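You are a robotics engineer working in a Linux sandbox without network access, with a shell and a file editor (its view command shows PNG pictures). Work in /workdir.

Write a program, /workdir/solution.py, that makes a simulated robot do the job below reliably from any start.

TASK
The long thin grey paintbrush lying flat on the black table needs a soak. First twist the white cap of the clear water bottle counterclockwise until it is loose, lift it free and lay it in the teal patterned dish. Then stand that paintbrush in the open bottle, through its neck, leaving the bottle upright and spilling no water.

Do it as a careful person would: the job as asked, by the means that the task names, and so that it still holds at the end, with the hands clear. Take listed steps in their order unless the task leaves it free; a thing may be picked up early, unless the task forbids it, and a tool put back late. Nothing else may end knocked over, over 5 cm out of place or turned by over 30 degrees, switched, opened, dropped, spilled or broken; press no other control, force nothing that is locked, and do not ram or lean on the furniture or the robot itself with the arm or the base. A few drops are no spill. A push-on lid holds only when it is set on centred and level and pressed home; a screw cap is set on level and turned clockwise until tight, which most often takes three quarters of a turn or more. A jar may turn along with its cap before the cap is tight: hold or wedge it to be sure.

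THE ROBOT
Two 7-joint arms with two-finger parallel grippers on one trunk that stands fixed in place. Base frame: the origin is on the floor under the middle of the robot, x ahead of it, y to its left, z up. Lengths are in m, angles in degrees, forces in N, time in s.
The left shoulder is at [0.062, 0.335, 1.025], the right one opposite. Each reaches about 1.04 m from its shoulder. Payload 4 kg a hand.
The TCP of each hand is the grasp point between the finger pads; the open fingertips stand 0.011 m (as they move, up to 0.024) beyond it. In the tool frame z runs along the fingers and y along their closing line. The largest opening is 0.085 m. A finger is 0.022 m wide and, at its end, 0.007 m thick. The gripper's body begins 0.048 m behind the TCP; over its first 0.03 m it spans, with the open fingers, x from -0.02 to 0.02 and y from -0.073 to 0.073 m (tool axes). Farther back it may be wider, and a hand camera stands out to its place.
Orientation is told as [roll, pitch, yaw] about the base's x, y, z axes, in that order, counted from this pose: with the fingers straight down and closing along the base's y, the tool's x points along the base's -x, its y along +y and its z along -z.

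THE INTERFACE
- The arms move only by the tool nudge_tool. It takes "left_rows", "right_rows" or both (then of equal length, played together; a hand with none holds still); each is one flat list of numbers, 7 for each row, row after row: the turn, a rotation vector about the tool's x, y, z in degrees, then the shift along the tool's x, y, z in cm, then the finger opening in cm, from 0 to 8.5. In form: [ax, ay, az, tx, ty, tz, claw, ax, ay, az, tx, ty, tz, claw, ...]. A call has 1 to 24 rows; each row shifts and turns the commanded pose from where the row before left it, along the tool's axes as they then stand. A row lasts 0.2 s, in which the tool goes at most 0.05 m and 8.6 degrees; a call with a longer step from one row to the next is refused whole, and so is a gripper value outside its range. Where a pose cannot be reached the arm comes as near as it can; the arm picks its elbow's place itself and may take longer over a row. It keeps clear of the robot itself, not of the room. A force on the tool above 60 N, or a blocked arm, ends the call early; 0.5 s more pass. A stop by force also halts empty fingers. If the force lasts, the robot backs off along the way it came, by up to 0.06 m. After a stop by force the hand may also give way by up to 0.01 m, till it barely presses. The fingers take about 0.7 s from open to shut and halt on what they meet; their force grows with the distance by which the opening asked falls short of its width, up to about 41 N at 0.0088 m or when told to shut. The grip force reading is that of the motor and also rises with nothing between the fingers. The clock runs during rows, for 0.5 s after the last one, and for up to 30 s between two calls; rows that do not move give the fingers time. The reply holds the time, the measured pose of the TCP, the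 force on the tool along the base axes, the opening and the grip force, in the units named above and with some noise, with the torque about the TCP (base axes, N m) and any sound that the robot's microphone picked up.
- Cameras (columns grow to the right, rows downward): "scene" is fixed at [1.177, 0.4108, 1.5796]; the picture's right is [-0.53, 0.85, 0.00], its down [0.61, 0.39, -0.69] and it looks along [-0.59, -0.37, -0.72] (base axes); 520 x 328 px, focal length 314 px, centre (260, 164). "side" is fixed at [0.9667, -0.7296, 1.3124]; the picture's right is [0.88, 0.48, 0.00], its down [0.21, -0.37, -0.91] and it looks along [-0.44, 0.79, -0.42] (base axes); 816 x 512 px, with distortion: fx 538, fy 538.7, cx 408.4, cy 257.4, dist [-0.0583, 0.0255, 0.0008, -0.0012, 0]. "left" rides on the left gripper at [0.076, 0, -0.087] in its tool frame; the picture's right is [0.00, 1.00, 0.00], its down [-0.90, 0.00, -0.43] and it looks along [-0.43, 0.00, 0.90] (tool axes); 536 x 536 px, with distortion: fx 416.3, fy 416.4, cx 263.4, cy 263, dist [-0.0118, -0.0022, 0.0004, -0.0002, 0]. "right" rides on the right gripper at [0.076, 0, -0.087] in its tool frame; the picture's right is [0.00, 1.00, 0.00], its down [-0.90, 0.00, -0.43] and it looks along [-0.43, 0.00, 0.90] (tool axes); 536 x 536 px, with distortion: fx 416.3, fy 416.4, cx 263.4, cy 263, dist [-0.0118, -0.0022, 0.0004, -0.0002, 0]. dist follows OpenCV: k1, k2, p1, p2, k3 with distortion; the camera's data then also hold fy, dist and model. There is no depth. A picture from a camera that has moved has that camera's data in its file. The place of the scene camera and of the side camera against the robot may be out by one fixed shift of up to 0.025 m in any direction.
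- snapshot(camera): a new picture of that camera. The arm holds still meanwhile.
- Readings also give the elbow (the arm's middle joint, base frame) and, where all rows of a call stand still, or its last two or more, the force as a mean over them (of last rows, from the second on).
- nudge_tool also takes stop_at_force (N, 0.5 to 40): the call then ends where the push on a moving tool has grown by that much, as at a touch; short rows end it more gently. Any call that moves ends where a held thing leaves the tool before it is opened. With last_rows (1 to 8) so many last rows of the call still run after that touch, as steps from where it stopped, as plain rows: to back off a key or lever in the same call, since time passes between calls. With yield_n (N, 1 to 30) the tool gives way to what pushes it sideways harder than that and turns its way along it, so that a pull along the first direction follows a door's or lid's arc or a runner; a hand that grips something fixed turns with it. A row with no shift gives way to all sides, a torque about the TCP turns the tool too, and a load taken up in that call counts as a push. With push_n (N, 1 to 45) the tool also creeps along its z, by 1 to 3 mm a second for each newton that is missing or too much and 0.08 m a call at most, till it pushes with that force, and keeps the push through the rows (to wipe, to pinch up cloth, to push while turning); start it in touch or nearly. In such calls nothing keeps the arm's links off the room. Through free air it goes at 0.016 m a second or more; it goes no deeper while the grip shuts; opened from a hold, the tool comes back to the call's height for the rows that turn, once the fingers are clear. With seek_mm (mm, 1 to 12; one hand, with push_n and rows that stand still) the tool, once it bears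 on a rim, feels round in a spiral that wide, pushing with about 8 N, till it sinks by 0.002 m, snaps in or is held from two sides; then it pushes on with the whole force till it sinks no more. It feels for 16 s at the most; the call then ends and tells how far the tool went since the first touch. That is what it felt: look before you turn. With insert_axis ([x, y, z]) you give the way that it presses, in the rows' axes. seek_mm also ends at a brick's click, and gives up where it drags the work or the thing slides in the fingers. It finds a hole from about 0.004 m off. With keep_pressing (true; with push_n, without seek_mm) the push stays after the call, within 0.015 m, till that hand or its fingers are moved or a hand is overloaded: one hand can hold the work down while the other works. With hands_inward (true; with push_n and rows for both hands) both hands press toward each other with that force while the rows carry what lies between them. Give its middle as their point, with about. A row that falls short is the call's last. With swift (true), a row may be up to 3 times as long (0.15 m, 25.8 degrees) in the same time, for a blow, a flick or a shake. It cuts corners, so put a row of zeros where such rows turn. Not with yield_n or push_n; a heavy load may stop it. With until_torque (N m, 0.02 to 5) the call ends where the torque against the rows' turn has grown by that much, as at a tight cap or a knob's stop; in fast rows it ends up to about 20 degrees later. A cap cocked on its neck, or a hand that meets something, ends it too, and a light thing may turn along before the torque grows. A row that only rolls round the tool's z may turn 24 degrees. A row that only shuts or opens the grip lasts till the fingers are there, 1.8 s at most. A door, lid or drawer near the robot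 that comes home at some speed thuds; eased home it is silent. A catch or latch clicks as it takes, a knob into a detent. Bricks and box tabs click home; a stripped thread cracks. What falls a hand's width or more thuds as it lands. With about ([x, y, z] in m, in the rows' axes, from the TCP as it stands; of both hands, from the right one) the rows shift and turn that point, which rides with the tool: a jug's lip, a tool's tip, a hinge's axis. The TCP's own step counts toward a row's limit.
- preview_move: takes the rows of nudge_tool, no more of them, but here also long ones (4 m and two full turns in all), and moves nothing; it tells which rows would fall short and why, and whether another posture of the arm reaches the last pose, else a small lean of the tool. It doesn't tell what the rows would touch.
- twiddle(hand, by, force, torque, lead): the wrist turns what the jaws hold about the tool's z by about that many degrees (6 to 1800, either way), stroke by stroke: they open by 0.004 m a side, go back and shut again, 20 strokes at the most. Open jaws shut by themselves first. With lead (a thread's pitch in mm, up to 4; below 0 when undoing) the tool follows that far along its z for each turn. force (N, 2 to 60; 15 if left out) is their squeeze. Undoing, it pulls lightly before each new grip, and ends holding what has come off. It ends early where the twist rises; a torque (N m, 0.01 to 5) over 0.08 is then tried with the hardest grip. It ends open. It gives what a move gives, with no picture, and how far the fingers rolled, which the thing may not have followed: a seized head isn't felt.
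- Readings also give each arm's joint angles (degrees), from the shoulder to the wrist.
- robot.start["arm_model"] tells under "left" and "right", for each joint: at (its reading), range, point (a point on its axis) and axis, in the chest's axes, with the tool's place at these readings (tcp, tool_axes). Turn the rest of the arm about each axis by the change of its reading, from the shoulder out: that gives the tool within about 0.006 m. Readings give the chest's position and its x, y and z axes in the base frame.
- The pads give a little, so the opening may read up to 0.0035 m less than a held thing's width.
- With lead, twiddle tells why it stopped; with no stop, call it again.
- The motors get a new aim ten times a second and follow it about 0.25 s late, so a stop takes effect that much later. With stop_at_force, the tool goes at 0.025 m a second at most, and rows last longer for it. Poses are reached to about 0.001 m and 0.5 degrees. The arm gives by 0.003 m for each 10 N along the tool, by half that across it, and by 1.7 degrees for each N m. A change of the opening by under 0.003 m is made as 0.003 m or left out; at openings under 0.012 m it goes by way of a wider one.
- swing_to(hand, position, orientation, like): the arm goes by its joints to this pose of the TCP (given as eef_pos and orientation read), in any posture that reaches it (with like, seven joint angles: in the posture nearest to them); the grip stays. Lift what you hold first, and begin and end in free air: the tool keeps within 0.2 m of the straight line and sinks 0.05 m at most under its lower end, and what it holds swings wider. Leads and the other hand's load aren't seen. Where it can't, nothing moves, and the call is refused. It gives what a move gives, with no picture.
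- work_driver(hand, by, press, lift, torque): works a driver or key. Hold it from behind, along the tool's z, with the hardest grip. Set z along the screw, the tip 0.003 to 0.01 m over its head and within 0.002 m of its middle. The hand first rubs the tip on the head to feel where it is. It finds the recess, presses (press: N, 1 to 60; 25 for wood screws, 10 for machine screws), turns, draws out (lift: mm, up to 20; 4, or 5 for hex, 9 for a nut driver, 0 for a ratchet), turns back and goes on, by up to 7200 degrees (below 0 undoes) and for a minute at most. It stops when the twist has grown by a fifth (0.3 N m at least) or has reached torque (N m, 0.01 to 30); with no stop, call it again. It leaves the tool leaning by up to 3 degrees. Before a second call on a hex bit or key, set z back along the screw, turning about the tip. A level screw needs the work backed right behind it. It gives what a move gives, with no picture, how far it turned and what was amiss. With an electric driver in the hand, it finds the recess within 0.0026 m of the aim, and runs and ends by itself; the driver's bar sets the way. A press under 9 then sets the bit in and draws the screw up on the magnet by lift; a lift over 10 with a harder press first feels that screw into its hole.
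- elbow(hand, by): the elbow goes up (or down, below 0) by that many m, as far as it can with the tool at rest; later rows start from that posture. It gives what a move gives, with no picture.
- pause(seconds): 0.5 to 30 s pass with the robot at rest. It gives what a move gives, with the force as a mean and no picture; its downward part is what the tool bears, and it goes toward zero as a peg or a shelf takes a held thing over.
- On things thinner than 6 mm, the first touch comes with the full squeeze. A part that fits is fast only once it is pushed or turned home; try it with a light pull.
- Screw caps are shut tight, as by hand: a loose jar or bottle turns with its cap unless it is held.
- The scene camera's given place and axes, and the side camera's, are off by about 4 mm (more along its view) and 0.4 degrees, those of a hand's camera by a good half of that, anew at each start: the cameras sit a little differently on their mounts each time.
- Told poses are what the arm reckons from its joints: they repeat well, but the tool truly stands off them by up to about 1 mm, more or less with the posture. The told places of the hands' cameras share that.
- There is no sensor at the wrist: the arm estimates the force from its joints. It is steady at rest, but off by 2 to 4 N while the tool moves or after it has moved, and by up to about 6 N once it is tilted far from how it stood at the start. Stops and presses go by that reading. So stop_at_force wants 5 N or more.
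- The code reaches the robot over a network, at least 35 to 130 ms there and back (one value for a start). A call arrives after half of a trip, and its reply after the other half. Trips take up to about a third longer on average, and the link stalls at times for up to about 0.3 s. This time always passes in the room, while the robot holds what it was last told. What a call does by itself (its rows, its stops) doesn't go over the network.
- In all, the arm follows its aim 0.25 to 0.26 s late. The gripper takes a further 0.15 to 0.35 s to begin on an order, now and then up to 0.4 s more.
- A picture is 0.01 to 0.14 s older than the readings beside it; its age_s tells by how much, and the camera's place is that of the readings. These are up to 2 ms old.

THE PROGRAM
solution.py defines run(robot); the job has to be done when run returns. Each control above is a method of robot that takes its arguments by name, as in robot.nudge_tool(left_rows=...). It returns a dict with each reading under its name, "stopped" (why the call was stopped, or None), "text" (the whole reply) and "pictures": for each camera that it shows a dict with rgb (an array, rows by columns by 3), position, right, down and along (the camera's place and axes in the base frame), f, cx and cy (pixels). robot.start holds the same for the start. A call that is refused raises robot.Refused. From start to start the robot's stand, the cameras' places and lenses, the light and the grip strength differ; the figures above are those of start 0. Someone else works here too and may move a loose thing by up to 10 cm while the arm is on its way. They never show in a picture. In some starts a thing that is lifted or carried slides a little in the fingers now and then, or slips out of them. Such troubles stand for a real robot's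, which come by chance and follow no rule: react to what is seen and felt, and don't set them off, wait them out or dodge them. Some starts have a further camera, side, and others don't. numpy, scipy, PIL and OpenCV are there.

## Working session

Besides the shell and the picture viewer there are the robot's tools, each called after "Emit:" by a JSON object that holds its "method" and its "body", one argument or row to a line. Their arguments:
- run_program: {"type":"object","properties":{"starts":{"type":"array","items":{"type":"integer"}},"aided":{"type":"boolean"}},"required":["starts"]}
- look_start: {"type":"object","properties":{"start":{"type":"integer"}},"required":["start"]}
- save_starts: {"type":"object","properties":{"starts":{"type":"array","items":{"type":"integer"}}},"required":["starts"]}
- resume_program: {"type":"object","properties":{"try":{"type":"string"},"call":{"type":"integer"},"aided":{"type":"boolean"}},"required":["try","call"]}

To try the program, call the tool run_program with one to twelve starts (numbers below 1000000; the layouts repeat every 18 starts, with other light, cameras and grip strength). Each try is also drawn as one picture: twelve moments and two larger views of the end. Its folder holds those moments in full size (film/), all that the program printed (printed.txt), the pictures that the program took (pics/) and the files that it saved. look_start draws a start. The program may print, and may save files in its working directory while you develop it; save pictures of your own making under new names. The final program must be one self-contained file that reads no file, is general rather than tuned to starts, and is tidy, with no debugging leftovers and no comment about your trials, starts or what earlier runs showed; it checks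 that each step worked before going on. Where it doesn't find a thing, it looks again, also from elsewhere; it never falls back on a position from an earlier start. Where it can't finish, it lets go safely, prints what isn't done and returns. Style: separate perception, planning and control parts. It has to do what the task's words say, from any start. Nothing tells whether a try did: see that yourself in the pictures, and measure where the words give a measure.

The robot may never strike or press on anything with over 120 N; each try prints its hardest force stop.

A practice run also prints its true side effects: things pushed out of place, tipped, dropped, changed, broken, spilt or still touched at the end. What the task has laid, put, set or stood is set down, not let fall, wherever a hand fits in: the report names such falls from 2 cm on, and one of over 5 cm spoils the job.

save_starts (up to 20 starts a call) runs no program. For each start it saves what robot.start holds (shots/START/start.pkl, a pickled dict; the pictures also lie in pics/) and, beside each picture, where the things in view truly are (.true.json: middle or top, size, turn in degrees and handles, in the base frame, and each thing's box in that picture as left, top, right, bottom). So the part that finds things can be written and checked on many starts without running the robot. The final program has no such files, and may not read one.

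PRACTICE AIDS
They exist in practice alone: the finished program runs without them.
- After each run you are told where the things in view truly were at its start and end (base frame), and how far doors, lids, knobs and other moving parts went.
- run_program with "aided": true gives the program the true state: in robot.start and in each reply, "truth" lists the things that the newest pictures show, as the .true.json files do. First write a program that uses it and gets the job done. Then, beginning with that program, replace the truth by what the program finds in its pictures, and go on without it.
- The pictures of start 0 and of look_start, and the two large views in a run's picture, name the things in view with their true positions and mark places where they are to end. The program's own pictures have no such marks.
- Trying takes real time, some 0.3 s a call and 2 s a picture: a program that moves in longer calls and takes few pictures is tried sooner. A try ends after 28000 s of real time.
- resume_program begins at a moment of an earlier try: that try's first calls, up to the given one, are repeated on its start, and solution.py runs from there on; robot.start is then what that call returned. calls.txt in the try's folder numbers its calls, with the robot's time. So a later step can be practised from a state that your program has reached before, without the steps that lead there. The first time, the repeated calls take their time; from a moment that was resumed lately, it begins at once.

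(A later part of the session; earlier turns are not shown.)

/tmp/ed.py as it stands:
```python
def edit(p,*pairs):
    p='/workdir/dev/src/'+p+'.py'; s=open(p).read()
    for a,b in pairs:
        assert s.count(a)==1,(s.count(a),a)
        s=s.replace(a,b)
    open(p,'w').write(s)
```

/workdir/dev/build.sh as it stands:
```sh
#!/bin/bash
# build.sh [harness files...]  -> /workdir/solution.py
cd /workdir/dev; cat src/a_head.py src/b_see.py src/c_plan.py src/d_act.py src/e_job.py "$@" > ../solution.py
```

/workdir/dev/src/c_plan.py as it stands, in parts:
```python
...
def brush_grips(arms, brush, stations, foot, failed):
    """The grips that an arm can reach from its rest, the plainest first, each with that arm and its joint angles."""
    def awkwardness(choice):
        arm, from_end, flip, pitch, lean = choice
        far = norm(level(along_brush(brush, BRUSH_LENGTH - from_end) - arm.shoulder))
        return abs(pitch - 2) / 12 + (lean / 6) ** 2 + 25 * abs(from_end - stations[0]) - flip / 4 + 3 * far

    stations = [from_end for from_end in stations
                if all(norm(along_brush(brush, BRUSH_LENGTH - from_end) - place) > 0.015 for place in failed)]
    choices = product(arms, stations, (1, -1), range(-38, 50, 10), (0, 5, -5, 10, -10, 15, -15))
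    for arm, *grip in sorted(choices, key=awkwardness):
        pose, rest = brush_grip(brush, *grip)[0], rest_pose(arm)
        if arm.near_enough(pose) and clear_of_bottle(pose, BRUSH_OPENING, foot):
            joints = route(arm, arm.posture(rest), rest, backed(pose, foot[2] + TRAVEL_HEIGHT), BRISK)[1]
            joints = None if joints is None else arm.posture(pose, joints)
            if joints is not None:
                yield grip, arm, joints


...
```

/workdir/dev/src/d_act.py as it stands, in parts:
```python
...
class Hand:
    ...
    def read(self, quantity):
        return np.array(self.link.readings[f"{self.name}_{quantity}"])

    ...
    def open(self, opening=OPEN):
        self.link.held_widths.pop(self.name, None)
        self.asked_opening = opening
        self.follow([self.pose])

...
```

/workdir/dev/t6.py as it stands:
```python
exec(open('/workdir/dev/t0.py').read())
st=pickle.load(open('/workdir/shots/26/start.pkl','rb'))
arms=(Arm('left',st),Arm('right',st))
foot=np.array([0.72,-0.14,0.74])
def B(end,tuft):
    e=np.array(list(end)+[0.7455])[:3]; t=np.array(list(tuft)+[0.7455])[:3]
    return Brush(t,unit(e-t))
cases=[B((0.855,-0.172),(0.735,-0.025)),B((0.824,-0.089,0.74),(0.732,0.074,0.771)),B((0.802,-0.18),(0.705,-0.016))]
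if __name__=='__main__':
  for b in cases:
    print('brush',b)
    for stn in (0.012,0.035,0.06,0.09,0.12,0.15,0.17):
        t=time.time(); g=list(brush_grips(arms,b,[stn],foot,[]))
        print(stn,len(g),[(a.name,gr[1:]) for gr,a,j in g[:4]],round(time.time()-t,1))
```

```bash
cd /workdir/dev; cat src/d_act.py src/e_job.py
```

```text
# ----------------------------------------------------------------------------------------------------------------------
# Control
# ----------------------------------------------------------------------------------------------------------------------

TOUCH_FORCE = 6
ROWS_PER_CALL = 24


class Link:
    """The way to the robot. It keeps the latest readings and notices when a held thing is lost."""

    def __init__(self, robot):
        self.robot, self.readings, self.held_widths = robot, dict(robot.start), {}

    def call(self, control, **arguments):
        try:
            reply = getattr(self.robot, control)(**arguments)
        except self.robot.Refused as refusal:
            raise Trouble(f"a move was refused ({refusal})") from refusal
        self.readings.update(reply)
        stop = reply["stopped"] or ""
        for name, width in list(self.held_widths.items()):
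            if self.readings[f"{name}_opening"] < width / 2 or ("left the tool" in stop and f"{name} hand" in stop):
                del self.held_widths[name]
                raise Trouble(f"what the {name} hand held has slipped out")
        return reply


class Hand:
    """One arm with its gripper and camera."""

    def __init__(self, link, name):
        self.link, self.name, self.arm = link, name, Arm(name, link.readings)
        self.asked_opening = OPEN
        self.mount_error = np.zeros(3)

    def read(self, quantity):
        return np.array(self.link.readings[f"{self.name}_{quantity}"])

    @property
    def pose(self):
        axes = Rotation.from_euler("xyz", self.read("orientation"), degrees=True).as_matrix() @ FINGERS_DOWN
        return Pose(self.read("eef_pos"), axes)

    @property
    def laden(self):
        return self.name in self.link.held_widths

    def is_at(self, pose):
        return norm(self.pose.place - pose.place) < 0.005 and norm(turn_between(self.pose.axes, pose.axes)) < 2.5

    def look(self):
        picture = self.link.call("snapshot", camera=self.name)["pictures"][self.name]
        return View(picture, self.pose, float(self.read("opening")), self.mount_error, self.laden)

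    def get_ready(self):
        """Take a relaxed posture at the rest pose, and find out on the way how the camera sits."""
        views = [self.look()]
        self.swing(rest_pose(self.arm))
        views.append(self.look())
        self.mount_error = measure_mount_error(views)

    def relax(self):
        """At the rest pose: take the twist out of the arm, if its moves have left much."""
        rest = rest_pose(self.arm)
        if self.is_at(rest) and np.abs(self.read("joint angles") - self.arm.posture(rest)).max() > 45:
            self.swing(rest)

    def swing(self, goal):
        joints = self.arm.posture(goal)
        orientation = Rotation.from_matrix(goal.axes @ FINGERS_DOWN).as_euler("xyz", degrees=True)
        self.link.call("swing_to", hand=self.name, position=goal.place.tolist(), orientation=orientation.tolist(),
                       **({} if joints is None else {"like": joints.tolist()}))

    def follow(self, poses, **guard):
        """Go through the poses, a row for each. Tells whether the guard's touch ended the move."""
        rows = [[*turn_between(a.axes, b.axes), *(100 * (b.place - a.place) @ a.axes), 100 * self.asked_opening]
                for a, b in zip([self.pose] + poses, poses)]
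        for first in range(0, len(rows), ROWS_PER_CALL):
            numbers = np.ravel(rows[first:first + ROWS_PER_CALL]).tolist()
            stop = self.link.call("nudge_tool", **{f"{self.name}_rows": numbers}, **guard)["stopped"]
            if stop and not guard:
                raise Trouble(f"the {self.name} hand's move ended early ({stop})")
            if stop:
                return True
        return False

    def go(self, goal, pace, **options):
        """Go towards a pose, as near as the arm comes."""
        self.follow(route(self.arm, self.read("joint angles"), self.pose, goal, pace, **options)[0])

    def move(self, goal, pace=BRISK):
        """Go to a pose, and make sure of having come there."""
        for _ in range(4):
            self.go(goal, pace)
            if self.is_at(goal):
                return
        raise Trouble(f"the {self.name} hand did not get where it was sent")

    def rise(self, height, pace=STEADY):
        self.go(shifted(self.pose, height * UP), pace)

    def feel_down(self, goal, expected, pace=CREEP):
        """Creep down to a pose or to a touch. One more than `expected` short of it counts only if it holds when tried
        again. Gives how far short the hand is."""
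        for _ in range(4):
            start = self.pose
            touched = self.follow(path(start, goal, pace), stop_at_force=TOUCH_FORCE)
            short = self.pose.place[2] - goal.place[2]
            if not touched or short < expected or start.place[2] - self.pose.place[2] < 0.002:
                break
        return short

    def pull_up(self, height):
        """Rise a little against whatever holds the hand back, and let both arms settle."""
        goal = shifted(self.pose, height * UP)
        self.follow(path(self.pose, goal, CREEP) + [goal] * 3)

    def open(self, opening=OPEN):
        self.link.held_widths.pop(self.name, None)
        self.asked_opening = opening
        self.follow([self.pose])

    def grip(self, narrowest, widest):
        """Shut the fingers. Tells whether they hold something of the right width."""
        self.open(0.0)
        width = float(self.read("opening"))
        if narrowest < width < widest:
            self.link.held_widths[self.name] = width
        return self.laden


# ----------------------------------------------------------------------------------------------------------------------
# The job
# ----------------------------------------------------------------------------------------------------------------------

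ATTEMPTS = 15
MOST_STROKES = 14


class Job:
    """The steps of the job. Each begins with empty hands and by looking, so it can be begun again after trouble."""

    def __init__(self, robot):
        link = Link(robot)
        self.left, self.right = Hand(link, "left"), Hand(link, "right")
        self.arms = self.left.arm, self.right.arm
        self.foot = None                # the middle of the bottle's bottom
        self.dish = None
        self.first_brush = None         # how the brush lay when it was first seen
        self.cap_turned = self.brush_offered = False
        self.failed_grips = []          # places on the brush that the fingers could not get round
        self.put_backs = {}             # for a hand that carries something: how to set that down again

    @property
    def table(self):
        return self.foot[2]

    def other(self, hand):
        return self.right if hand is self.left else self.left

    # Getting about

    def withdraw(self, hand):
        """Draw back along the fingers, then rise to the travelling height."""
        pose = hand.pose
        if self.foot is not None and pose.place[2] < self.table + TRAVEL_HEIGHT - 0.02:
            height = self.table + TRAVEL_HEIGHT
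            steep = pose.axes[2, 2] < -0.5
            hand.go(backed(pose, height) if steep else shifted(pose, -0.1 * pose.axes[:, 2]), STEADY)
            if not steep:
                hand.rise(height - hand.pose.place[2], BRISK)

    def travel(self, hand, goal):
        """Go to a pose that is clear of everything on the table."""
        self.withdraw(hand)
        if not hand.is_at(goal):
            hand.go(goal, STEADY if hand.laden else BRISK)
        if not hand.is_at(goal):
            hand.swing(goal)

    def rest(self, hand):
        if not hand.laden:
            self.travel(hand, rest_pose(hand.arm))

    def look_from(self, hand, pose):
        self.travel(hand, pose)
        return hand.look()

    def search(self, *hands):
        """Pictures from one lookout after another, each with the hand that took it."""
        for poses in zip(*(lookouts(hand.arm) for hand in hands)):
            for hand, pose in zip(hands, poses):
                self.rest(self.other(hand))
                yield hand, self.look_from(hand, pose)

    def let_go(self):
        """Set down whatever is carried, open both hands and take them to rest."""
        for hand in (self.right, self.left):
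            put_back = self.put_backs.pop(hand, None)
            if put_back and hand.laden:
                self.try_to(put_back)
            if hand.asked_opening == 0:
                self.try_to(hand.open, OPEN if hand.read("opening") > 0.045 else CAP_OPENING)
            self.try_to(self.withdraw, hand)
            self.try_to(hand.open)
            self.try_to(self.rest, hand)
        for hand in (self.right, self.left):
            self.try_to(hand.relax)

    @staticmethod
    def try_to(action, *arguments):
        """Tells whether the action came to its end. A measurement that makes no sense counts as trouble, too."""
        try:
            action(*arguments)
        except (Trouble, ValueError) as trouble:
            print(f"Trouble: {trouble}.")
            return False
        return True

    # Finding things

    def cap_from_above(self, top, height, within):
        return cap_near(self.look_from(self.right, viewpoint(self.right.arm, top, height)), top, within)

    def open_neck_near(self, guess):
        """Look straight down for the neck's ring. Tells whether it is there, and then takes the bottle's place."""
        ring = find_ring(self.look_from(self.right, viewpoint(self.right.arm, guess, 0.21)), guess, 0.02)
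        if ring is not None:
            self.foot = at_height(ring, self.table)
        return ring is not None

    def locate_bottle(self):
        """Find the bottle by its cap or, once that has been turned, by its open neck. Tells whether the cap is on."""
        if self.cap_turned and self.open_neck_near(self.foot + RING_HEIGHT * UP):
            return False
        for _, view in self.search(self.right):
            ring = find_ring(view, self.foot + RING_HEIGHT * UP, 0.14) if self.cap_turned else None
            if ring is not None and self.open_neck_near(ring):
                return False
            expected = 0.95 if self.foot is None else self.table + CAPPED_HEIGHT
            spread = 0.15 if self.foot is None else 0.05
            for top in filter(self.right.arm.could_work_at, spot_caps(view, expected - spread, expected + spread)):
                top = self.cap_from_above(top, 0.26 + max(0, expected - top[2]), 0.05)
                top = None if top is None else self.cap_from_above(top, 0.18, 0.012)
                if top is not None:
                    self.foot = at_height(top, self.table if self.cap_turned else top[2] - CAPPED_HEIGHT)
                    return True
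        raise Trouble("the bottle is not to be found")

    def locate_dish(self):
        for _, view in self.search(self.right):
            dish = find_dish(view, self.table)
            if dish is not None:
                self.dish = dish
                return
        raise Trouble("the dish is not to be found")

    def locate_loose_cap(self):
        """The cap's middle and heading. A white spot counts if it is still there when seen from straight above."""
        for _, view in self.search(self.right):
            for rough, _ in loose_caps(view, self.table):
                if self.right.arm.could_work_at(rough):
                    close = self.look_from(self.right, viewpoint(self.right.arm, rough, 0.34))
                    for middle, heading in loose_caps(close, self.table):
                        if norm(middle - rough) < 0.02:
                            return middle, heading
        raise Trouble("the cap is not to be found")

    def measure_brush(self, hand, rough):
        """Look at the brush from either side, so that it is placed rightly even if it does not lie flat."""
        middle, across = along_brush(rough, BRUSH_LENGTH / 2), np.cross(UP, rough.along)
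        pose = viewpoint(hand.arm, middle, 0.36, above_centre=9)
        views = [self.look_from(hand, shifted(pose, side * across)) if hand.arm.reaches(shifted(pose, side * across))
                 else self.look_from(hand, pose) for side in (-0.055, 0.055)]
        brushes = [find_brush(view, self.table) for view in views]
        found = [brush for brush in brushes if brush is not None]
        if len(found) < 2:
            return found[0] if found else None
        line = brush_in_space(views, brushes)
        if line is None:
            return found[-1]
        if max(line.tuft[2], along_brush(line, BRUSH_LENGTH)[2]) > self.table + BRUSH_RADIUS + 0.012:
            return line
        return Brush((found[0].tuft + found[1].tuft) / 2, unit(found[0].along + found[1].along))

    def locate_brush(self):
        for hand, view in self.search(self.left, self.right):
            rough = find_brush(view, self.table)
            brush = None if rough is None else self.measure_brush(hand, rough)
            if brush is not None and angle_between(level(brush.along), rough.along) > 30:
                brush = self.measure_brush(hand, Brush(brush.tuft, unit(level(brush.along))))
            if brush is not None:
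                return brush
        raise Trouble("the brush is not to be found")

    # The cap

    def check_cap(self):
        """With the right camera over the bottle: take the cap's exact place, and make sure it has not been moved."""
        expected = self.foot + CAPPED_HEIGHT * UP
        top = cap_near(self.right.look(), expected, 0.02)
        if top is None or norm(level(top - expected)) > 0.006:
            raise Trouble("the bottle is no longer where it was")
        return top

    def hold_bottle(self):
        """Close the left hand round the bottle's waist while the right camera watches. Gives the cap's top."""
        high, waiting, near, around = bottle_approach(self.left.arm, self.foot)
        self.left.swing(high)
        self.left.move(waiting)
        self.travel(self.right, viewpoint(self.right.arm, self.foot + CAPPED_HEIGHT * UP, 0.18))
        for pose, pace in ((near, STEADY), (around, SLOW)):
            self.check_cap()
            self.left.move(pose, pace)
        self.check_cap()
        if not self.left.grip(0.055, 0.08):
            raise Trouble("the left hand has not got the bottle")
        top = self.check_cap()
        self.foot = at_height(top, self.table)
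        return top

    def cap_comes_off(self):
        """Pull gently. A cap that is still on its thread draws the bottle, and so the left hand, up with it."""
        start, holder_start = self.right.pose, self.left.pose.place[2]
        for pulls in (1, 2):
            self.right.pull_up(0.007)
            if self.left.pose.place[2] - holder_start > 0.001:
                self.right.pull_up(-0.007 * pulls)
                return False
        return self.right.pose.place[2] - start.place[2] > 0.01

    def unscrew_cap(self, top):
        """Turn the cap stroke by stroke till it comes away, and lift it clear of the neck."""
        hand, stroke = self.right, cap_stroke(self.right.arm, top)
        hand.move(shifted(stroke[0], 0.06 * UP))
        hand.open(CAP_OPENING)
        maybe_loose = self.cap_turned
        for _ in range(MOST_STROKES):
            hand.move(stroke[0], STEADY)
            if not hand.grip(0.025, 0.042):
                raise Trouble("the right hand has not got the cap")
            if maybe_loose and self.cap_comes_off():
                break
            self.cap_turned, maybe_loose = True, False
            hand.follow([shifted(pose, hand.pose.place - stroke[0].place) for pose in stroke[1:]])
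            if self.cap_comes_off():
                break
            hand.open(CAP_OPENING)
            stroke = [shifted(pose, stroke[-1].place - stroke[0].place) for pose in stroke]
            hand.follow([Pose(stroke[0].place, pose.axes) for pose in stroke[::-1]])
        else:
            raise Trouble("the cap does not come loose")
        hand.rise(0.03, SLOW)

    def pick_up_cap(self):
        middle, heading = self.locate_loose_cap()
        hand, pose = self.right, cap_grasp(self.right.arm, middle, heading, self.table, self.foot, self.dish)
        self.travel(hand, backed(pose, self.table + TRAVEL_HEIGHT))
        hand.open(CAP_OPENING)
        hand.move(backed(pose, pose.place[2] + 0.04), STEADY)
        if hand.feel_down(pose, 0.004) > 0.002:
            hand.rise(0.004, CREEP)
        if not hand.grip(0.022, 0.048):
            raise Trouble("the right hand has not got the cap")
        self.withdraw(hand)

    def set_cap_down(self, pose):
        hand = self.right
        if hand.feel_down(shifted(pose, -0.015 * UP), 0.025) > 0.04:
            raise Trouble("something is in the cap's way")
        hand.open(CAP_OPENING)
        self.withdraw(hand)
        hand.open()

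    def carry_cap_to_dish(self):
        """Bring the cap down over the dish's middle, looking on the way whether the dish is still there."""
        hand = self.right
        tilt = min(angle_between(hand.pose.axes[:, 2], -UP), 40)
        for _ in range(3):
            pose = cap_laying(hand.arm, self.dish.middle, self.foot, tilt)
            hand.go(Pose(at_height(pose.place, self.table + TRAVEL_HEIGHT), pose.axes), STEADY)
            for height in (0.11, 0.025):
                hand.move(shifted(pose, height * UP), STEADY)
                if not dish_unmoved(hand.look(), self.dish):
                    self.locate_dish()
                    break
            else:
                return pose
        raise Trouble("the dish does not stay in one place")

    def cap_is_in_dish(self):
        for height in (0.36, 0.42):
            view = self.look_from(self.right, viewpoint(self.right.arm, self.dish.middle, height, above_centre=6))
            self.dish = find_dish(view, self.table) or self.dish
            if any(inside_dish(self.dish, middle) > 0.005 for middle, _ in loose_caps(view, self.table)):
                return True
        return False

    def lay_cap_in_dish(self):
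        capped = self.locate_bottle()
        self.locate_dish()
        if capped:
            self.unscrew_cap(self.hold_bottle())
        else:
            self.pick_up_cap()
        self.put_backs[self.right] = self.put_cap_aside
        self.set_cap_down(self.carry_cap_to_dish())
        if not self.cap_is_in_dish():
            raise Trouble("the cap is not in the dish")

    def put_cap_aside(self):
        """Set the cap on the table beside the bottle, towards the dish."""
        hand = self.right
        pose = cap_laying(hand.arm, self.foot + 0.1 * unit(level(self.dish.middle - self.foot)), self.foot, 32)
        self.travel(hand, Pose(at_height(pose.place, self.table + TRAVEL_HEIGHT), pose.axes))
        hand.move(shifted(pose, 0.05 * UP), STEADY)
        self.set_cap_down(pose)

    # The brush

    def hover(self, arm, pose):
        """Bring that arm's hand, half open, to just over a grip of the brush."""
        hand = self.left if arm is self.left.arm else self.right
        self.rest(self.other(hand))
        self.travel(hand, backed(pose, self.table + TRAVEL_HEIGHT))
        hand.open(BRUSH_OPENING)
        hand.move(backed(pose, pose.place[2] + HOVER), STEADY)
        return hand

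    def grip_brush(self, hand, pose, hold):
        """Feel down to the table and shut the fingers on the handle while their tips bear lightly on the table."""
        spare, lean = 0.006, abs(pose.axes[2, 1])
        short = hand.feel_down(backed(pose, pose.place[2] - spare), 2 * spare)
        blocked = short > 2 * spare + 0.002
        if not blocked:
            if lean > 0.05:
                hand.open(0.015)        # a leaning hand gets lower when it is nearly shut
            hand.rise(-np.clip(short, 0, 0.002 + 0.01 * lean), CREEP)
        if blocked or not hand.grip(0.004, 0.016):
            self.failed_grips.append(held_brush(pose, hold)[0])
            hand.open(BRUSH_OPENING)
            raise Trouble(f"the {hand.name} hand has not got the brush")

    def carry_brush(self, hand, hold, goal):
        """Take the brush to a pose, or as near over it as keeps it clear of everything on the table."""
        raised = kept_clear(hold, self.foot)
        if not hand.is_at(raised(hand.pose)):
            hand.go(raised(hand.pose), SLOW)
        if not hand.is_at(raised(goal)):
            hand.go(goal, STEADY, adjust=raised)
        hand.move(raised(goal), STEADY)

    def lay_brush(self, hand, hold, pose):
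        self.carry_brush(hand, hold, pose)
        hand.move(shifted(pose, HOVER * UP), STEADY)
        hand.feel_down(shifted(pose, -0.004 * UP), 0.01)
        hand.open(BRUSH_OPENING)

    def put_brush_back(self, hand, grasp):
        if hand.is_at(grasp.pose):
            hand.open(BRUSH_OPENING)
        else:
            self.carry_brush(hand, grasp.hold, hanging_pose(grasp.hold, grasp.heading, grasp.spot))
            self.lay_brush(hand, grasp.hold, grasp.pose)

    def tidy_brush(self, brush):
        """Take a brush whose end cannot be got at by some other part, and lay it where it was first seen."""
        arm, hold, start, goal = brush_transfer(self.arms, brush, self.first_brush, self.foot, self.failed_grips)
        hand = self.hover(arm, start)
        self.grip_brush(hand, start, hold)
        self.failed_grips.clear()
        self.put_backs[hand] = lambda: self.lay_brush(hand, hold, start)
        self.lay_brush(hand, hold, goal)
        return hand

    def pick_up_brush(self):
        """Take the brush by the end of its handle, once a close look or a second measurement confirms its place.
        Gives hand and grasp."""
        unconfirmed = None
        for _ in range(4):
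            brush = self.locate_brush()
            self.first_brush = self.first_brush or brush
            grasp = brush_grasp(self.arms, brush, self.foot, self.failed_grips)
            if grasp is None:
                hand = self.tidy_brush(brush)
            else:
                hand = self.hover(grasp.arm, grasp.pose)
                overrun, end = handle_overrun(hand.look(), brush), along_brush(brush, BRUSH_LENGTH)
                if overrun is not None or (unconfirmed is not None and norm(end - unconfirmed) < 0.02):
                    self.grip_brush(hand, shifted(grasp.pose, (overrun or 0) * brush.along), grasp.hold)
                    return hand, grasp._replace(pose=hand.pose)
                unconfirmed = end
            self.withdraw(hand)
            hand.open()
        raise Trouble("the brush does not stay in one place")

    def lift_brush(self, hand, grasp):
        self.put_backs[hand] = lambda: self.put_brush_back(hand, grasp)
        poses = brush_carry(grasp, self.foot, hand.read("joint angles"))
        if poses is None:
            self.failed_grips.append(held_brush(grasp.pose, grasp.hold)[0])
            raise Trouble(f"the {hand.name} hand cannot bring the brush to the bottle")
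        self.brush_offered = True
        hand.follow(poses)

    def sight_brush(self, hand, hold):
        """Have the other camera find the neck and the hanging tuft. Gives the bottle's foot and the true hold."""
        watcher, views, sights = self.other(hand), [], []
        ring = self.foot + RING_HEIGHT * UP
        for pose in side_views(watcher.arm, ring):
            views.append(self.look_from(watcher, pose))
            seen = find_ring(views[-1], ring, 0.12)
            if seen is not None:
                sights.append((views[-1].eye, seen))
            grip, tuft = held_brush(hand.pose, hold)
            tuft = tuft_in_space(views, grip, tuft)
            if tuft is not None and len(sights) > 1:
                eyes, rings = (np.array(column) for column in zip(*sights[-2:]))
                ring, miss = meeting_point(eyes, unit(rings - eyes))
                sure = miss < 0.002 and abs(ring[2] - rings[-1, 2]) < 0.008
                return (ring if sure else rings[-1]) - RING_HEIGHT * UP, \
                    Hold(hold.point, unit(tuft - grip) @ hand.pose.axes, norm(tuft - grip) + TUFT)
        raise Trouble("the brush's tip and the neck cannot both be made out")

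    def aim_brush(self, hand, grasp):
        """Hang the brush straight over the neck. Gives the true hold."""
        hold = grasp.hold
        for _ in range(4):
            tip = self.foot + (BOTTLE_HEIGHT + 0.025) * UP
            self.carry_brush(hand, hold, hanging_pose(hold, grasp.heading, tip))
            self.foot, hold = self.sight_brush(hand, hold)
            if norm(level(held_brush(hand.pose, hold)[1] - self.foot)) < 0.008:
                return hold
        raise Trouble("the brush does not stay over the neck")

    def insert_brush(self, hand, grasp):
        """Lower the tip into the neck, see that it has gone in, lower the brush to the bottom and let go."""
        watcher = self.other(hand)
        for _ in range(3):
            hold = self.aim_brush(hand, grasp)
            mouth = self.foot + BOTTLE_HEIGHT * UP
            hand.move(hanging_pose(hold, grasp.heading, mouth + 0.012 * UP), SLOW)
            hand.feel_down(hanging_pose(hold, grasp.heading, mouth - 0.025 * UP), 0.003)
            if tuft_in_neck(watcher.look(), self.foot + RING_HEIGHT * UP):
                if hand.feel_down(standing_pose(hold, grasp.heading, self.foot), 0.005, SLOW) < 0.015:
                    hand.open(0.04)
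                    hand.rise(0.06, SLOW)
                    return
            grasp = grasp._replace(hold=hold)
        raise Trouble("the brush does not go in")

    def brush_is_in_bottle(self):
        ring = self.foot + RING_HEIGHT * UP
        for pose in side_views(self.right.arm, ring)[1:3]:
            view = self.look_from(self.right, pose)
            seen = find_ring(view, ring, 0.012)
            if seen is not None and handle_in_neck(view, seen):
                return True
        return False

    def stand_brush_in_bottle(self):
        if self.brush_offered and self.brush_is_in_bottle():
            return
        if self.locate_bottle():
            raise Trouble("the cap is still on the bottle")
        hand, grasp = self.pick_up_brush()
        self.lift_brush(hand, grasp)
        self.insert_brush(hand, grasp)
        self.let_go()
        if not self.brush_is_in_bottle():
            raise Trouble("the brush cannot be seen in the bottle")


def run(robot):
    job = Job(robot)
    steps = [(job.lay_cap_in_dish, "take the cap off and lay it in the dish"),
             (job.stand_brush_in_bottle, "stand the brush in the bottle")]
    for hand in (job.left, job.right):
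        job.try_to(hand.get_ready)
    for number, (step, _) in enumerate(steps):
        for _ in range(ATTEMPTS):
            done = job.try_to(step)
            job.let_go()
            if done:
                break
        else:
            print("Not done: " + "; ".join(words for _, words in steps[number:]) + ".")
            return
    print("Done: the cap lies in the dish and the brush stands in the bottle.")
```

```bash
cd /workdir/dev; cat src/b_see.py
```

```text
# ----------------------------------------------------------------------------------------------------------------------
# Perception
# ----------------------------------------------------------------------------------------------------------------------

class View:
    """A hand camera's picture, colour balanced, with the means to go between pixels and places."""

    def __init__(self, picture, pose, opening, mount_error, laden):
        self.pose = pose
        self.eye = np.asarray(picture["position"], float) + pose.axes @ mount_error
        self.axes = np.array([picture["right"], picture["down"], picture["along"]], float)
        self.focal = np.array([picture["f"], picture.get("fy", picture["f"])])
        self.centre = np.array([picture["cx"], picture["cy"]])
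        self.lens = np.asarray(picture.get("dist", np.zeros(5)), float)
        self.rgb = self._balanced(np.asarray(picture["rgb"], np.float32))
        self.shade = np.log(self.rgb.mean(axis=2) + 12)
        self.pale = self.rgb.min(axis=2)
        self.white = np.percentile(self.pale, 99.8)
        self.seen = self._past_fingers(opening, laden)

    @staticmethod
    def _balanced(rgb):
        """The colours without their cast. One that is at the sensor's limit is taken to be as strong as any other."""
        top = rgb.max(axis=2)
        plain = rgb[(top > 25) & (top < 240)] + 1
        balanced = rgb / (np.median(plain / plain[:, 1:2], axis=0) if len(plain) > 1000 else 1)
        balanced = np.minimum(np.where(rgb > 245, balanced.max(axis=2, keepdims=True), balanced), 255)
        return cv2.GaussianBlur(balanced.astype(np.float32), (0, 0), 0.7)

    def _past_fingers(self, opening, laden):
        mask = np.ones(self.pale.shape, np.float32)
        half = opening / 2
        outline = [(0.012, half - 0.001, fingertip(opening) - 0.003), (0.012, half + 0.011, fingertip(opening) - 0.003),
                   (0.012, half - 0.001, -0.045), (0.02, half + 0.045, -0.03), (0.02, half + 0.045, -0.045)]
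        bodies = [[(sign * x, side * y, z) for x, y, z in outline for sign in (-1, 1)] for side in (-1, 1)]
        if laden:
            bodies.append(list(product((-0.024, 0.02), (-half, half), (-0.024, 0.036))))
        for corners in bodies:
            pixels = self.project(self.pose.place + np.array(corners) @ self.pose.axes.T)
            cv2.fillConvexPoly(mask, cv2.convexHull(pixels.astype(np.int32)), 0)
        mask[-14:] = 0
        return mask

    def project(self, points):
        local = (np.asarray(points) - self.eye) @ self.axes.T
        depth = np.maximum(local[..., 2], 1e-3)
        x, y = np.clip(local[..., 0] / depth, -2, 2), np.clip(local[..., 1] / depth, -2, 2)
        k1, k2, p1, p2, k3 = self.lens
        r2 = x * x + y * y
        gain = 1 + r2 * (k1 + r2 * (k2 + r2 * k3))
        bent = np.stack([x * gain + 2 * p1 * x * y + p2 * (r2 + 2 * x * x),
                         y * gain + 2 * p2 * x * y + p1 * (r2 + 2 * y * y)], axis=-1)
        return bent * self.focal + self.centre

    def rays(self, pixels):
        pixels = np.asarray(pixels, float)
        flat = ((pixels - self.centre) / self.focal).reshape(-1, 1, 2)
        straight = cv2.undistortPoints(flat, np.eye(3), self.lens).reshape(-1, 2)
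        rays = np.column_stack([straight, np.ones(len(straight))]) @ self.axes
        return unit(rays).reshape(pixels.shape[:-1] + (3,))

    def on_plane(self, rays, origin, normal=UP):
        return self.eye + rays * ((origin - self.eye) @ normal / (rays @ normal))[..., None]

    def sample(self, image, points):
        """The image's values where the points appear; zero outside the picture."""
        pixels = self.project(points).astype(np.float32)
        count = pixels.size // 2
        padded = np.resize(pixels.reshape(-1, 2), (-(-count // 512) * 512, 2)).reshape(-1, 512, 2)
        values = cv2.remap(image, padded, None, cv2.INTER_LINEAR)
        return values.reshape((-1,) + image.shape[2:])[:count].reshape(pixels.shape[:-1] + image.shape[2:])

    def shows(self, points):
        return self.sample(self.seen, points) > 0.99

    def level_grid(self, z, step):
        """Points `step` apart on the level plane at height z, over what the picture covers of it."""
        rows, columns = self.pale.shape
        rays = self.rays([(0, 0), (columns, 0), (0, rows), (columns, rows)])
        rays[:, 2] = np.minimum(rays[:, 2], -0.4)
        corners = self.on_plane(rays, z * UP)
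        xs, ys = (np.arange(corners[:, i].min(), corners[:, i].max(), step) for i in (0, 1))
        return np.stack(np.meshgrid(xs, ys, [z], indexing="ij"), axis=-1)[:, :, 0]


def meeting_point(eyes, rays):
    """The point nearest to the given sight lines, and its largest distance from one of them."""
    across = [np.eye(3) - np.outer(ray, ray) for ray in rays]
    point = np.linalg.lstsq(sum(across), sum(m @ eye for m, eye in zip(across, eyes)), rcond=None)[0]
    return point, max(norm(m @ (point - eye)) for m, eye in zip(across, eyes))


def measure_mount_error(views):
    """How far a camera sits from its told place, in the tool frame, by where its own open pads appear."""
    thickness, first, last = PAD_FACE
    inner, outer, gap = OPEN / 2, OPEN / 2 + thickness, 0.0005
    zs, ys = np.linspace(first + 0.002, last - 0.002, 10), np.linspace(inner + 0.001, outer - 0.001, 4)
    edges = [([(inner, z) for z in zs], (-gap, 0), 2.0), ([(outer, z) for z in zs], (gap, 0), 0.5),
             ([(y, first) for y in ys], (0, -gap), 1.0), ([(y, last) for y in ys], (0, gap), 0.5)]

    def contrast(errors):
        total = 0
        for view, side, (points, outward, weight) in product(views, (-1, 1), edges):
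            shades = []
            for way in (-1, 1):
                y, z = (np.array(points) + way * np.array(outward)).T
                local = np.column_stack([np.full(len(y), PAD_HALF_WIDTH), side * y, z]) - errors[:, None]
                shades.append(view.sample(view.shade, view.pose.place + local @ view.pose.axes.T))
            total += weight * np.tanh(np.maximum(shades[0] - shades[1], 0) / 0.5).mean(axis=1)
        return total

    best = np.zeros(3)
    for spacing, count in ((0.0007, 10), (0.0002, 4)):
        errors = best + spacing * np.array(list(product(range(-count, count + 1), repeat=3)))
        best = errors[np.argmax(contrast(errors))]
    return best


def whites(view):
    return (view.pale > 0.72 * view.white) & (view.pale > 0.84 * view.rgb.max(axis=2)) & (view.seen > 0)


def disc(size):
    return cv2.getStructuringElement(cv2.MORPH_ELLIPSE, (size, size))


def white_blobs(view):
    """Compact white patches: the pixel and the radius of the largest circle inside, and the patch's area."""
    white = cv2.morphologyEx(whites(view).astype(np.uint8), cv2.MORPH_OPEN, disc(9))
    depth = cv2.distanceTransform(white, cv2.DIST_L2, cv2.DIST_MASK_PRECISE)
    count, labels = cv2.connectedComponents(white)
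    for label in range(1, count):
        rows, columns = np.nonzero(labels == label)
        inmost = np.argmax(depth[rows, columns])
        radius = float(depth[rows[inmost], columns[inmost]])
        if len(rows) < 2.2 * np.pi * radius ** 2:
            yield np.array([columns[inmost], rows[inmost]], float), radius, len(rows)


def spot_caps(view, lowest, highest):
    """Rough places, judged by size, of whatever could be the cap's top between two heights; the roundest first."""
    found = []
    for pixel, radius, area in white_blobs(view):
        ray = view.rays(pixel)
        place = view.eye + ray * CAP_RADIUS * view.focal[0] / (radius * (ray @ view.axes[2]))
        if lowest < place[2] < highest:
            found.append((area / radius ** 2, place))
    return [place for _, place in sorted(found, key=lambda item: item[0])]


def loose_caps(view, table):
    """Whatever could be the cap, standing or lying on the table: its middle and the heading of its longer side."""
    grid = view.level_grid(table + 0.025, 0.001)
    white = (view.sample(whites(view).astype(np.float32), grid) > 0.5).astype(np.uint8)
    white = cv2.morphologyEx(white, cv2.MORPH_OPEN, disc(9))
    white = cv2.morphologyEx(white, cv2.MORPH_CLOSE, disc(15))      # across the dark band round the cap
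    count, labels = cv2.connectedComponents(white)
    for label in range(1, count):
        points = grid[labels == label]
        spread, ways = np.linalg.eigh(np.cov(points[:, :2].T))
        width, length = 3.8 * np.sqrt(spread)
        if 0.022 < width < 0.046 and length < 0.058 and len(points) * 1e-6 > 0.72 * width * length:
            yield points.mean(axis=0), heading_of(ways[:, 1])


def rim_points(view, middle, radius, reach, ridge):
    """Points on the edge of a level white disc, or on the crest of a pale ring, that lies near `middle`."""
    spokes = towards(np.arange(0, 360, 6.0))
    radii = radius + np.arange(-reach, reach, 0.0001)
    points = middle + spokes[:, None] * radii[:, None]

    def pale(offset):
        return np.log(view.sample(view.pale, points + spokes[:, None] * offset) + 20)

    if ridge:
        rise = (pale(-0.0012) - pale(-0.0024), pale(0.0012) - pale(0.0024))
        strength = np.minimum(*rise) + (rise[0] + rise[1]) / 4
    else:
        unbroken = np.minimum.accumulate(pale(-0.0008), axis=1) > np.log(view.sample(view.pale, middle) + 20) - 0.15
        strength = (pale(-0.0006) - pale(0.0006)) * unbroken
    peak = np.argmax(strength, axis=1)
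    spoke = np.arange(len(spokes))
    good = (strength[spoke, peak] > 0.08) & (peak > 0) & (peak < len(radii) - 1) & view.shows(points[spoke, peak])
    return points[spoke, peak][good]


def fit_circle(view, guess, radius, ridge=False):
    """Fit a level circle at the guess's height. Gives its middle, its radius and the share of its rim that shows."""
    middle, size, share = np.array(guess, float), radius, 0.0
    for reach in (0.005, 0.003, 0.0015):
        rim = rim_points(view, middle, size, reach, ridge)
        if len(rim) < 12:
            return middle, size, 0.0
        fit = least_squares(lambda p: np.linalg.norm(rim[:, :2] - p[:2], axis=1) - p[2], [*middle[:2], size],
                            loss="cauchy", f_scale=0.0004, x_scale=0.001)
        middle, size = at_height(fit.x, guess[2]), fit.x[2]
        share = np.sum(np.abs(fit.fun) < 0.0007) / 60
    return middle, size, share


def cap_near(view, top, within):
    """The middle of the cap's top, if the picture shows it within that distance of `top`. Its size tells how far."""
    for pixel, _, _ in white_blobs(view):
        guess = view.on_plane(view.rays(pixel), top)
        if norm(guess - top) < within:
            middle, radius, share = fit_circle(view, guess, CAP_RADIUS)
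            middle = view.eye + (middle - view.eye) * CAP_RADIUS / radius
            if share > 0.55 and norm(middle - top) < within:
                return middle
    return None


def ring_crest(view, middles):
    """How much paler than both its sides the neck's ring would be, spoke by spoke, about each of the middles."""
    spokes = towards(np.arange(0, 360, 15.0))
    inside, crest, outside = (np.log(view.sample(view.pale, middles[..., None, :] + spokes * (RING_RADIUS + d)) + 20)
                              for d in (-0.0035, 0, 0.0032))
    return crest - np.maximum(inside, outside)


def find_ring(view, near, within):
    """The middle of the open neck's ring, at the height of `near` and at most `within` from it."""
    steps = np.arange(-within, within + 1e-6, 0.0015)
    middles = near + np.array([(x, y, 0) for x in steps for y in steps])
    middles = middles[view.shows(middles)]
    if not len(middles):
        return None
    score = np.clip(ring_crest(view, middles) / 0.2, -0.5, 1).mean(axis=1)
    middle, radius, share = fit_circle(view, middles[np.argmax(score)], RING_RADIUS, ridge=True)
    good = score.max() > 0.5 and share > 0.45 and abs(radius - RING_RADIUS) < 0.0015
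    return middle if good else None


def handle_in_neck(view, ring):
    """Whether something dark and as wide as the handle hides a piece of the ring's far side."""
    spokes = np.arange(-180, 180, 3.0)
    pale = np.log(view.sample(view.pale, ring + RING_RADIUS * towards(heading_of(ring - view.eye) + spokes)) + 20)
    far_side = np.convolve(pale[np.abs(spokes) < 70], np.ones(5) / 5, "valid")
    return far_side.min() < np.percentile(pale, 35) - 0.6


def dish_votes(view, table):
    """A grid on the table, 3 mm apart, and for each point 1 on the dish's pattern, -1 off it and 0 where unseen."""
    red, green, blue = np.moveaxis(view.rgb, 2, 0)
    teal = (red < 0.72 * blue) & (red < 0.8 * green) & (blue > 0.92 * green) & (blue > 70)
    lines = red > 1.15 * cv2.GaussianBlur(red, (0, 0), 0.006 * view.focal[0] / (view.eye[2] - table)) + 8
    grid = view.level_grid(table + 0.008, 0.001)
    seen = view.sample(view.seen, grid)
    weight = cv2.blur(seen, (25, 25)) + 1e-3

    def nearby(image):
        return cv2.blur(view.sample(image.astype(np.float32), grid) * seen, (25, 25)) / weight

    pattern = (nearby(teal) > 0.25) & (nearby(lines) > 0.12)
    return grid[::3, ::3], (np.where(pattern, 1.0, -1.0) * seen)[::3, ::3].astype(np.float32)


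def find_dish(view, table):
    """The teal and white dish: the oblong of its size that covers most of that pattern and least else."""
    grid, votes = dish_votes(view, table)
    offsets = 0.003 * np.stack(np.mgrid[-40:41, -40:41, :1], axis=-1)[:, :, 0]
    best = (0.0, None)
    for heading in range(-90, 90, 4):
        oblong = inside_dish(Dish(np.zeros(3), towards(heading)), offsets) > 0
        cover = cv2.filter2D(votes, -1, (oblong / oblong.sum()).astype(np.float32), borderType=cv2.BORDER_CONSTANT)
        if cover.max() > best[0]:
            middle = grid[np.unravel_index(np.argmax(cover), cover.shape)]
            best = (cover.max(), Dish(at_height(middle, table + DISH_FLOOR), towards(heading)))
    return best[1] if best[0] > 0.35 else None


def dish_unmoved(view, dish):
    """Whether what shows of the dish, and of the table round it, agrees with where it was last seen."""
    grid, votes = dish_votes(view, dish.middle[2] - DISH_FLOOR)
    depth = inside_dish(dish, grid)
    within, around = votes[depth > 0.012], votes[(depth < -0.018) & (depth > -0.04)]
    return np.sum(within > 0) > 5 * np.sum(within < 0) and np.sum(around < 0) > 10 * np.sum(around > 0)


def tan_patches(view, origin, normal):
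    """Middles, on a plane, of the bristle-coloured patches that are about as large as the brush's tuft."""
    red, green, blue = np.moveaxis(view.rgb, 2, 0)
    depth, hue = (red - blue) / (red + 1), (green - blue) / np.maximum(red - blue, 1)
    tan = (depth > 0.2) & (depth < 0.58) & (hue > 0.42) & (hue < 0.95) & (red > 55) & (view.seen > 0)
    tan = cv2.morphologyEx(tan.astype(np.uint8), cv2.MORPH_OPEN, np.ones((3, 3), np.uint8))
    _, _, stats, middles = cv2.connectedComponentsWithStats(tan)
    for pixels, middle in zip(stats[1:, cv2.CC_STAT_AREA], middles[1:]):
        place = view.on_plane(view.rays(middle), origin, normal)
        distance = (place - view.eye) @ view.axes[2]
        if distance > 0 and 30e-6 < pixels * (distance / view.focal[0]) ** 2 < 420e-6:
            yield place


def shaft_evidence(view, tuft, ways, normal):
    """For each way from a tuft: how well a ferrule and a dark handle show along it, and the way that they truly run."""
    stations = 0.022 + 0.02 * np.arange(8)
    lengthwise = stations[:, None] + np.linspace(-0.008, 0.008, 7)
    sideways = np.arange(-22, 23) * 0.0005
    across = np.cross(normal, ways)
    spine = tuft + ways[:, None, None] * lengthwise[..., None]
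    points = spine[:, :, :, None] + across[:, None, None, None] * sideways[:, None]
    seen = view.shows(points[:, :, ::3, ::11]).all(axis=(2, 3))
    profile = view.sample(view.shade, points)
    slope = np.abs(np.median(profile[..., 3:] - profile[..., :-3], axis=2))
    one_side, other_side = slope[..., 6:17], slope[..., 25:36]
    edges = np.minimum(one_side.max(axis=2), other_side.max(axis=2))
    colour = view.sample(view.rgb, points[:, :, ::3, 16:29:3]).mean(axis=(2, 3))
    grey = np.ptp(colour, axis=2) < 0.3 * colour.max(axis=2) + 6
    dark = (colour.mean(axis=2) < 0.58 * view.white) | (stations < 0.045)
    marks = np.tanh(edges / 0.2) * grey * dark * seen
    shifts = (one_side.argmax(axis=2) + other_side.argmax(axis=2) - 10) * 0.00025
    lean = (marks * shifts) @ stations / (marks @ stations ** 2 + 1e-9)
    return marks.sum(axis=1) / np.maximum(seen.sum(axis=1), 4), unit(ways + across * lean[:, None])


def stands_out(view, tuft, way):
    """From 0 to 1: how fully a patch is set in something darker, as the tuft is and a piece of a pattern is not."""
    around = tuft - 0.003 * way + np.multiply.outer([0.014, 0.02], towards(heading_of(way) + np.arange(50, 311, 20.0)))
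    darker = view.sample(view.rgb, around).max(axis=-1) < 0.8 * view.sample(view.rgb, tuft)[0]
    return np.interp(darker.mean(), [0.8, 0.95], [0, 1])


def find_brush(view, table):
    """The brush, taken as lying level on the table. A faint or partly hidden handle will do if the tuft stands out."""
    best = (0.7, None)
    for tuft in tan_patches(view, (table + BRUSH_RADIUS) * UP, UP):
        score, ways = shaft_evidence(view, tuft, towards(np.arange(0, 360, 1.0)), UP)
        way = ways[np.argmax(score)]
        for _ in range(2):
            score, (way,) = shaft_evidence(view, tuft, way[None], UP)
        score = score[0] + 0.2 * stands_out(view, tuft, way)
        if score > best[0]:
            best = (score, Brush(tuft, way))
    return best[1]


def brush_in_space(views, brushes):
    """The brush's true line, from how it appears in two pictures taken from either side of it."""
    rays = [unit(brush.tuft - view.eye) for view, brush in zip(views, brushes)]
    tuft, miss = meeting_point([view.eye for view in views], rays)
    along = np.cross(*(unit(np.cross(ray, brush.along)) for ray, brush in zip(rays, brushes)))
    sure = miss < 0.003 and norm(along) > np.sin(np.radians(6))
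    return Brush(tuft, unit(along) * np.sign(along @ brushes[0].along)) if sure else None


def handle_overrun(view, brush):
    """From a close picture: how far the handle ends beyond where `brush` says; None if it does not lie there."""
    stations, sideways = np.arange(0.13, BRUSH_LENGTH + 0.03, 0.001), np.arange(-32, 33) * 0.0005
    points = along_brush(brush, stations[:, None, None]) + unit(np.cross(UP, brush.along)) * sideways[:, None]
    slope = np.gradient(cv2.GaussianBlur(view.sample(view.shade, points), (0, 0), 1.0), axis=1)
    slope *= view.shows(points)
    usual = np.median(slope[(stations > 0.145) & (stations < 0.185)], axis=0)
    middle = np.argmax(np.convolve(np.abs(usual), np.ones(19), "same"))
    if abs(sideways[middle]) > 0.0055:
        return None
    span = slice(middle - 8, middle + 9)
    likeness = slope[:, span] @ usual[span] / (np.linalg.norm(slope[:, span], axis=1) * norm(usual[span]) + 1e-6)
    overrun = stations[np.argmax(np.cumsum(likeness - 0.45))] + 0.003 - BRUSH_LENGTH
    striped = min(usual[span].max(), -usual[span].min()) > 0.03
    return overrun if striped and abs(overrun) < 0.01 else None


def hanging_tufts(view, grip, expected):
    """Sight lines to what could be the tuft of a brush held at `grip`, each with its likelihood."""
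    shaft = unit(grip - expected)
    normal = unit(np.cross(shaft, np.cross(view.eye - expected, shaft)))
    found = []
    for tuft in tan_patches(view, expected, normal):
        if norm(tuft - expected) < 0.08:
            ways = np.array([turn(normal, a) @ unit(grip - tuft) for a in np.arange(-4, 4.1, 1.0)])
            found.append((shaft_evidence(view, tuft, ways, normal)[0].max(), unit(tuft - view.eye)))
    return [(score, ray) for score, ray in found if score > 0.3]


def tuft_in_space(views, grip, expected):
    """Where the held brush's tuft is, from the best pair of pictures that agree on it."""
    sights = [(view.eye, ray, score) for view in views for score, ray in hanging_tufts(view, grip, expected)]
    best = (0.0, None)
    for (eye_a, ray_a, score_a), (eye_b, ray_b, score_b) in combinations(sights, 2):
        if angle_between(ray_a, ray_b) > 20 and norm(eye_a - eye_b) > 0.05:
            tuft, miss = meeting_point([eye_a, eye_b], [ray_a, ray_b])
            if miss < 0.002 and norm(tuft - grip) < BRUSH_LENGTH and score_a + score_b > best[0]:
                best = (score_a + score_b, tuft)
    return best[1]


def tuft_in_neck(view, ring):
    """Whether the neck's ring is still in its place, and the bristles' warm colour shows within it."""
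    inside = ring + np.linspace(0.001, 0.011, 6)[:, None, None] * towards(np.arange(0, 360, 10.0))
    red, _, blue = np.moveaxis(view.sample(view.rgb, inside), 2, 0)
    warmth = (red - blue) / (red + 10)
    return np.percentile(warmth, 90) > 0.04 and find_ring(view, ring, 0.003) is not None
```

```bash
cd /workdir/dev; cat t8.py; cat t0.py; cat /tmp/ed.py
```

```text
import os; os.environ['OMP_NUM_THREADS']='1'
exec(open('/workdir/dev/t6.py').read().replace("__name__=='__main__'","0"))
from multiprocessing import Pool
home=B((0.59,0.32),(0.78,0.32))
def job(a):
    x,y,h=a
    al=towards(h); b=Brush(np.array([x,y,0.7455])-al*0.09,al)
    pts=np.array([along_brush(b,s) for s in np.linspace(0,0.2,21)])
    if np.linalg.norm((pts-foot)[:,:2],axis=1).min()<0.043: return '.',0
    t=time.time()
    if brush_grasp(arms,b,foot,[]): return 'g',time.time()-t
    try: brush_transfer(arms,b,home,foot,[]); return 't',time.time()-t
    except Trouble: return 'X',time.time()-t
xs=(0.65,0.72,0.79,0.86,0.93); ys=(0.5,0.35,0.2,0.05,-0.05,-0.14,-0.25); hs=range(0,360,45)
A=[(x,y,h) for x in xs for y in ys for h in hs]
with Pool(4) as p: R=dict(zip(A,p.map(job,A,1)))
print(ys)
for x in xs: print(x,'  '.join(''.join(R[x,y,h][0] for h in hs) for y in ys))
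print(sorted(round(r[1],1) for r in R.values())[-20:])
import pickle,glob,os,time,json
exec(''.join(open(f'/workdir/dev/src/{n}.py').read() for n in('a_head','b_see','c_plan')))
np.set_printoptions(precision=4,suppress=True,linewidth=200)
def pose_of(st,h): return Pose(np.array(st[h+'_eef_pos']),Rotation.from_euler('xyz',st[h+'_orientation'],degrees=True).as_matrix()@FINGERS_DOWN)
def V(run,name,err=None,laden=False):
    if isinstance(name,int): name='%03d'%name
    d=pickle.load(open(glob.glob(f'/workdir/runs/{run}/d_{name}*.pkl')[0],'rb')); st=d['state']
    h=min(('left','right'),key=lambda h:norm(np.array(st[h+'_eef_pos'])+pose_of(st,h).axes@CAMERA_PLACE-d['pic']['position']))
    v=View(d['pic'],pose_of(st,h),st[h+'_opening'],d.get('err',np.zeros(3)) if err is None else err[h],d.get('laden',laden)); v.truth={t['name']:t for t in st.get('truth',[])}; v.st=st; v.hand=h
    return v
def calib(run):
    f=f'/tmp/cal_{run}.pkl'
    if not os.path.exists(f): pickle.dump({'left':measure_mount_error([V(run,'01'),V(run,'19')]),'right':measure_mount_error([V(run,'02'),V(run,'03')])},open(f,'wb'))
    return pickle.load(open(f,'rb'))
def P(run,name,err=np.zeros(3),opening=0.085):
    """A view from a clean run's pics/."""
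    f=glob.glob(f'/workdir/runs/{run}/pics/%03d_[lr]*.png'%name)[0]
    p=json.load(open(f[:-3]+'json')); p['rgb']=cv2.imread(f)[...,::-1]
    cam=np.array([p['right'],p['down'],p['along']]); t=np.array([[0,1,0],[-0.903,0,-0.43],[-0.43,0,0.903]])
    u,_,w=np.linalg.svd(cam.T@t); R=u@w
    v=View(p,Pose(np.array(p['position'])-R@CAMERA_PLACE,R),opening,err,False); v.hand=f.split('_')[-1][:-4]; return v
def cands(view,z):
    out=[]
    for tuft in tan_patches(view, z * UP, UP):
        score, ways = shaft_evidence(view, tuft, towards(np.arange(0, 360, 1.0)), UP)
        way = ways[np.argmax(score)]
        for _ in range(2):
            score, (way,) = shaft_evidence(view, tuft, way[None], UP)
        out.append((round(float(score[0]),2),tuft[:2].round(3),round(heading_of(way),1)))
    return sorted(out,key=lambda c:-c[0])
def edit(p,*pairs):
    p='/workdir/dev/src/'+p+'.py'; s=open(p).read()
    for a,b in pairs:
        assert s.count(a)==1,(s.count(a),a)
        s=s.replace(a,b)
    open(p,'w').write(s)
```

```bash
cd /workdir/dev; echo "with 15"; timeout 250 python3 t8.py 2>&1 | tail -8
python3 - <<'E'
exec(open('/tmp/ed.py').read())
edit('c_plan',("(0, 5, -5, 10, -10, 15, -15)","(0, 5, -5, 10, -10)"))
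E
echo "without 15"; timeout 250 python3 t8.py 2>&1 | tail -8
```

```text
with 15
(0.5, 0.35, 0.2, 0.05, -0.05, -0.14, -0.25)
0.65 gggggggg  gggggggg  gggggggg  gggggggg  ggg.ggg.  .tgg.ggt  g.ggg.gg
0.72 gggggggg  gggggggg  gggggggg  gggggggg  gg.ggg.t  ........  gg.ggg.g
0.79 gggggggg  gggggggg  gggggggg  gggggggg  g.ggg.tg  .XgX.Xgg  ggt.ggg.
0.86 ggtggggg  gggggggg  ggggggtg  ttggggXg  tgXggXgt  .gXg.ggt  gggXgggg
0.93 ttXgggXt  ttXgggXt  ttXgggXt  ttXgggXt  ttXgggXt  ttXgXgXt  ttXgggXX
[2.2, 2.2, 2.2, 2.3, 2.4, 2.5, 2.5, 2.8, 3.1, 3.5, 3.6, 4.0, 4.2, 4.9, 4.9, 7.2, 7.2, 8.7, 10.5, 12.1]
without 15
(0.5, 0.35, 0.2, 0.05, -0.05, -0.14, -0.25)
0.65 gggggggg  gggggggg  gggggggg  gggggggg  ggg.ggt.  .tgg.ggt  g.ggg.gg
0.72 gggggggg  gggggggg  gggggggg  gggggggg  gg.ggg.t  ........  gt.ggg.g
0.79 gggggggg  gggggggg  gggggggg  gggggggg  g.ggg.tg  .XgX.XgX  ggt.ggg.
0.86 ggXgggXg  ggXgggXg  ggXgggXg  ttXgggXt  tXXggXXt  .gXg.gXt  ggXXggXg
0.93 ttXgggXX  ttXgggXt  ttXgggXt  tXXggtXt  ttXgggXt  XtXgXgXX  ttXXggXX
[1.7, 1.7, 1.8, 1.9, 2.1, 2.1, 2.2, 2.7, 2.9, 3.0, 3.2, 3.3, 3.4, 4.7, 5.4, 6.0, 6.0, 7.4, 9.3, 14.4]
```

```bash
cd /workdir/dev; ./build.sh; cd ..; awk 'length>120' solution.py | wc -l; python3 -m pyflakes solution.py 2>&1 | head; python3 -c "import ast;ast.parse(open('solution.py').read())"; grep -n -i -E "open\(|pickle|truth|start [0-9]|trial|debug" solution.py | grep -v "hand.open\|self.open\|def open" ; wc -l solution.py; cp solution.py dev/good_038.py; md5sum solution.py
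```

```text
0
python3.13: No module named pyflakes
1433 solution.py
9ff537ff7c55f0e133bb2653839e6943  solution.py
```

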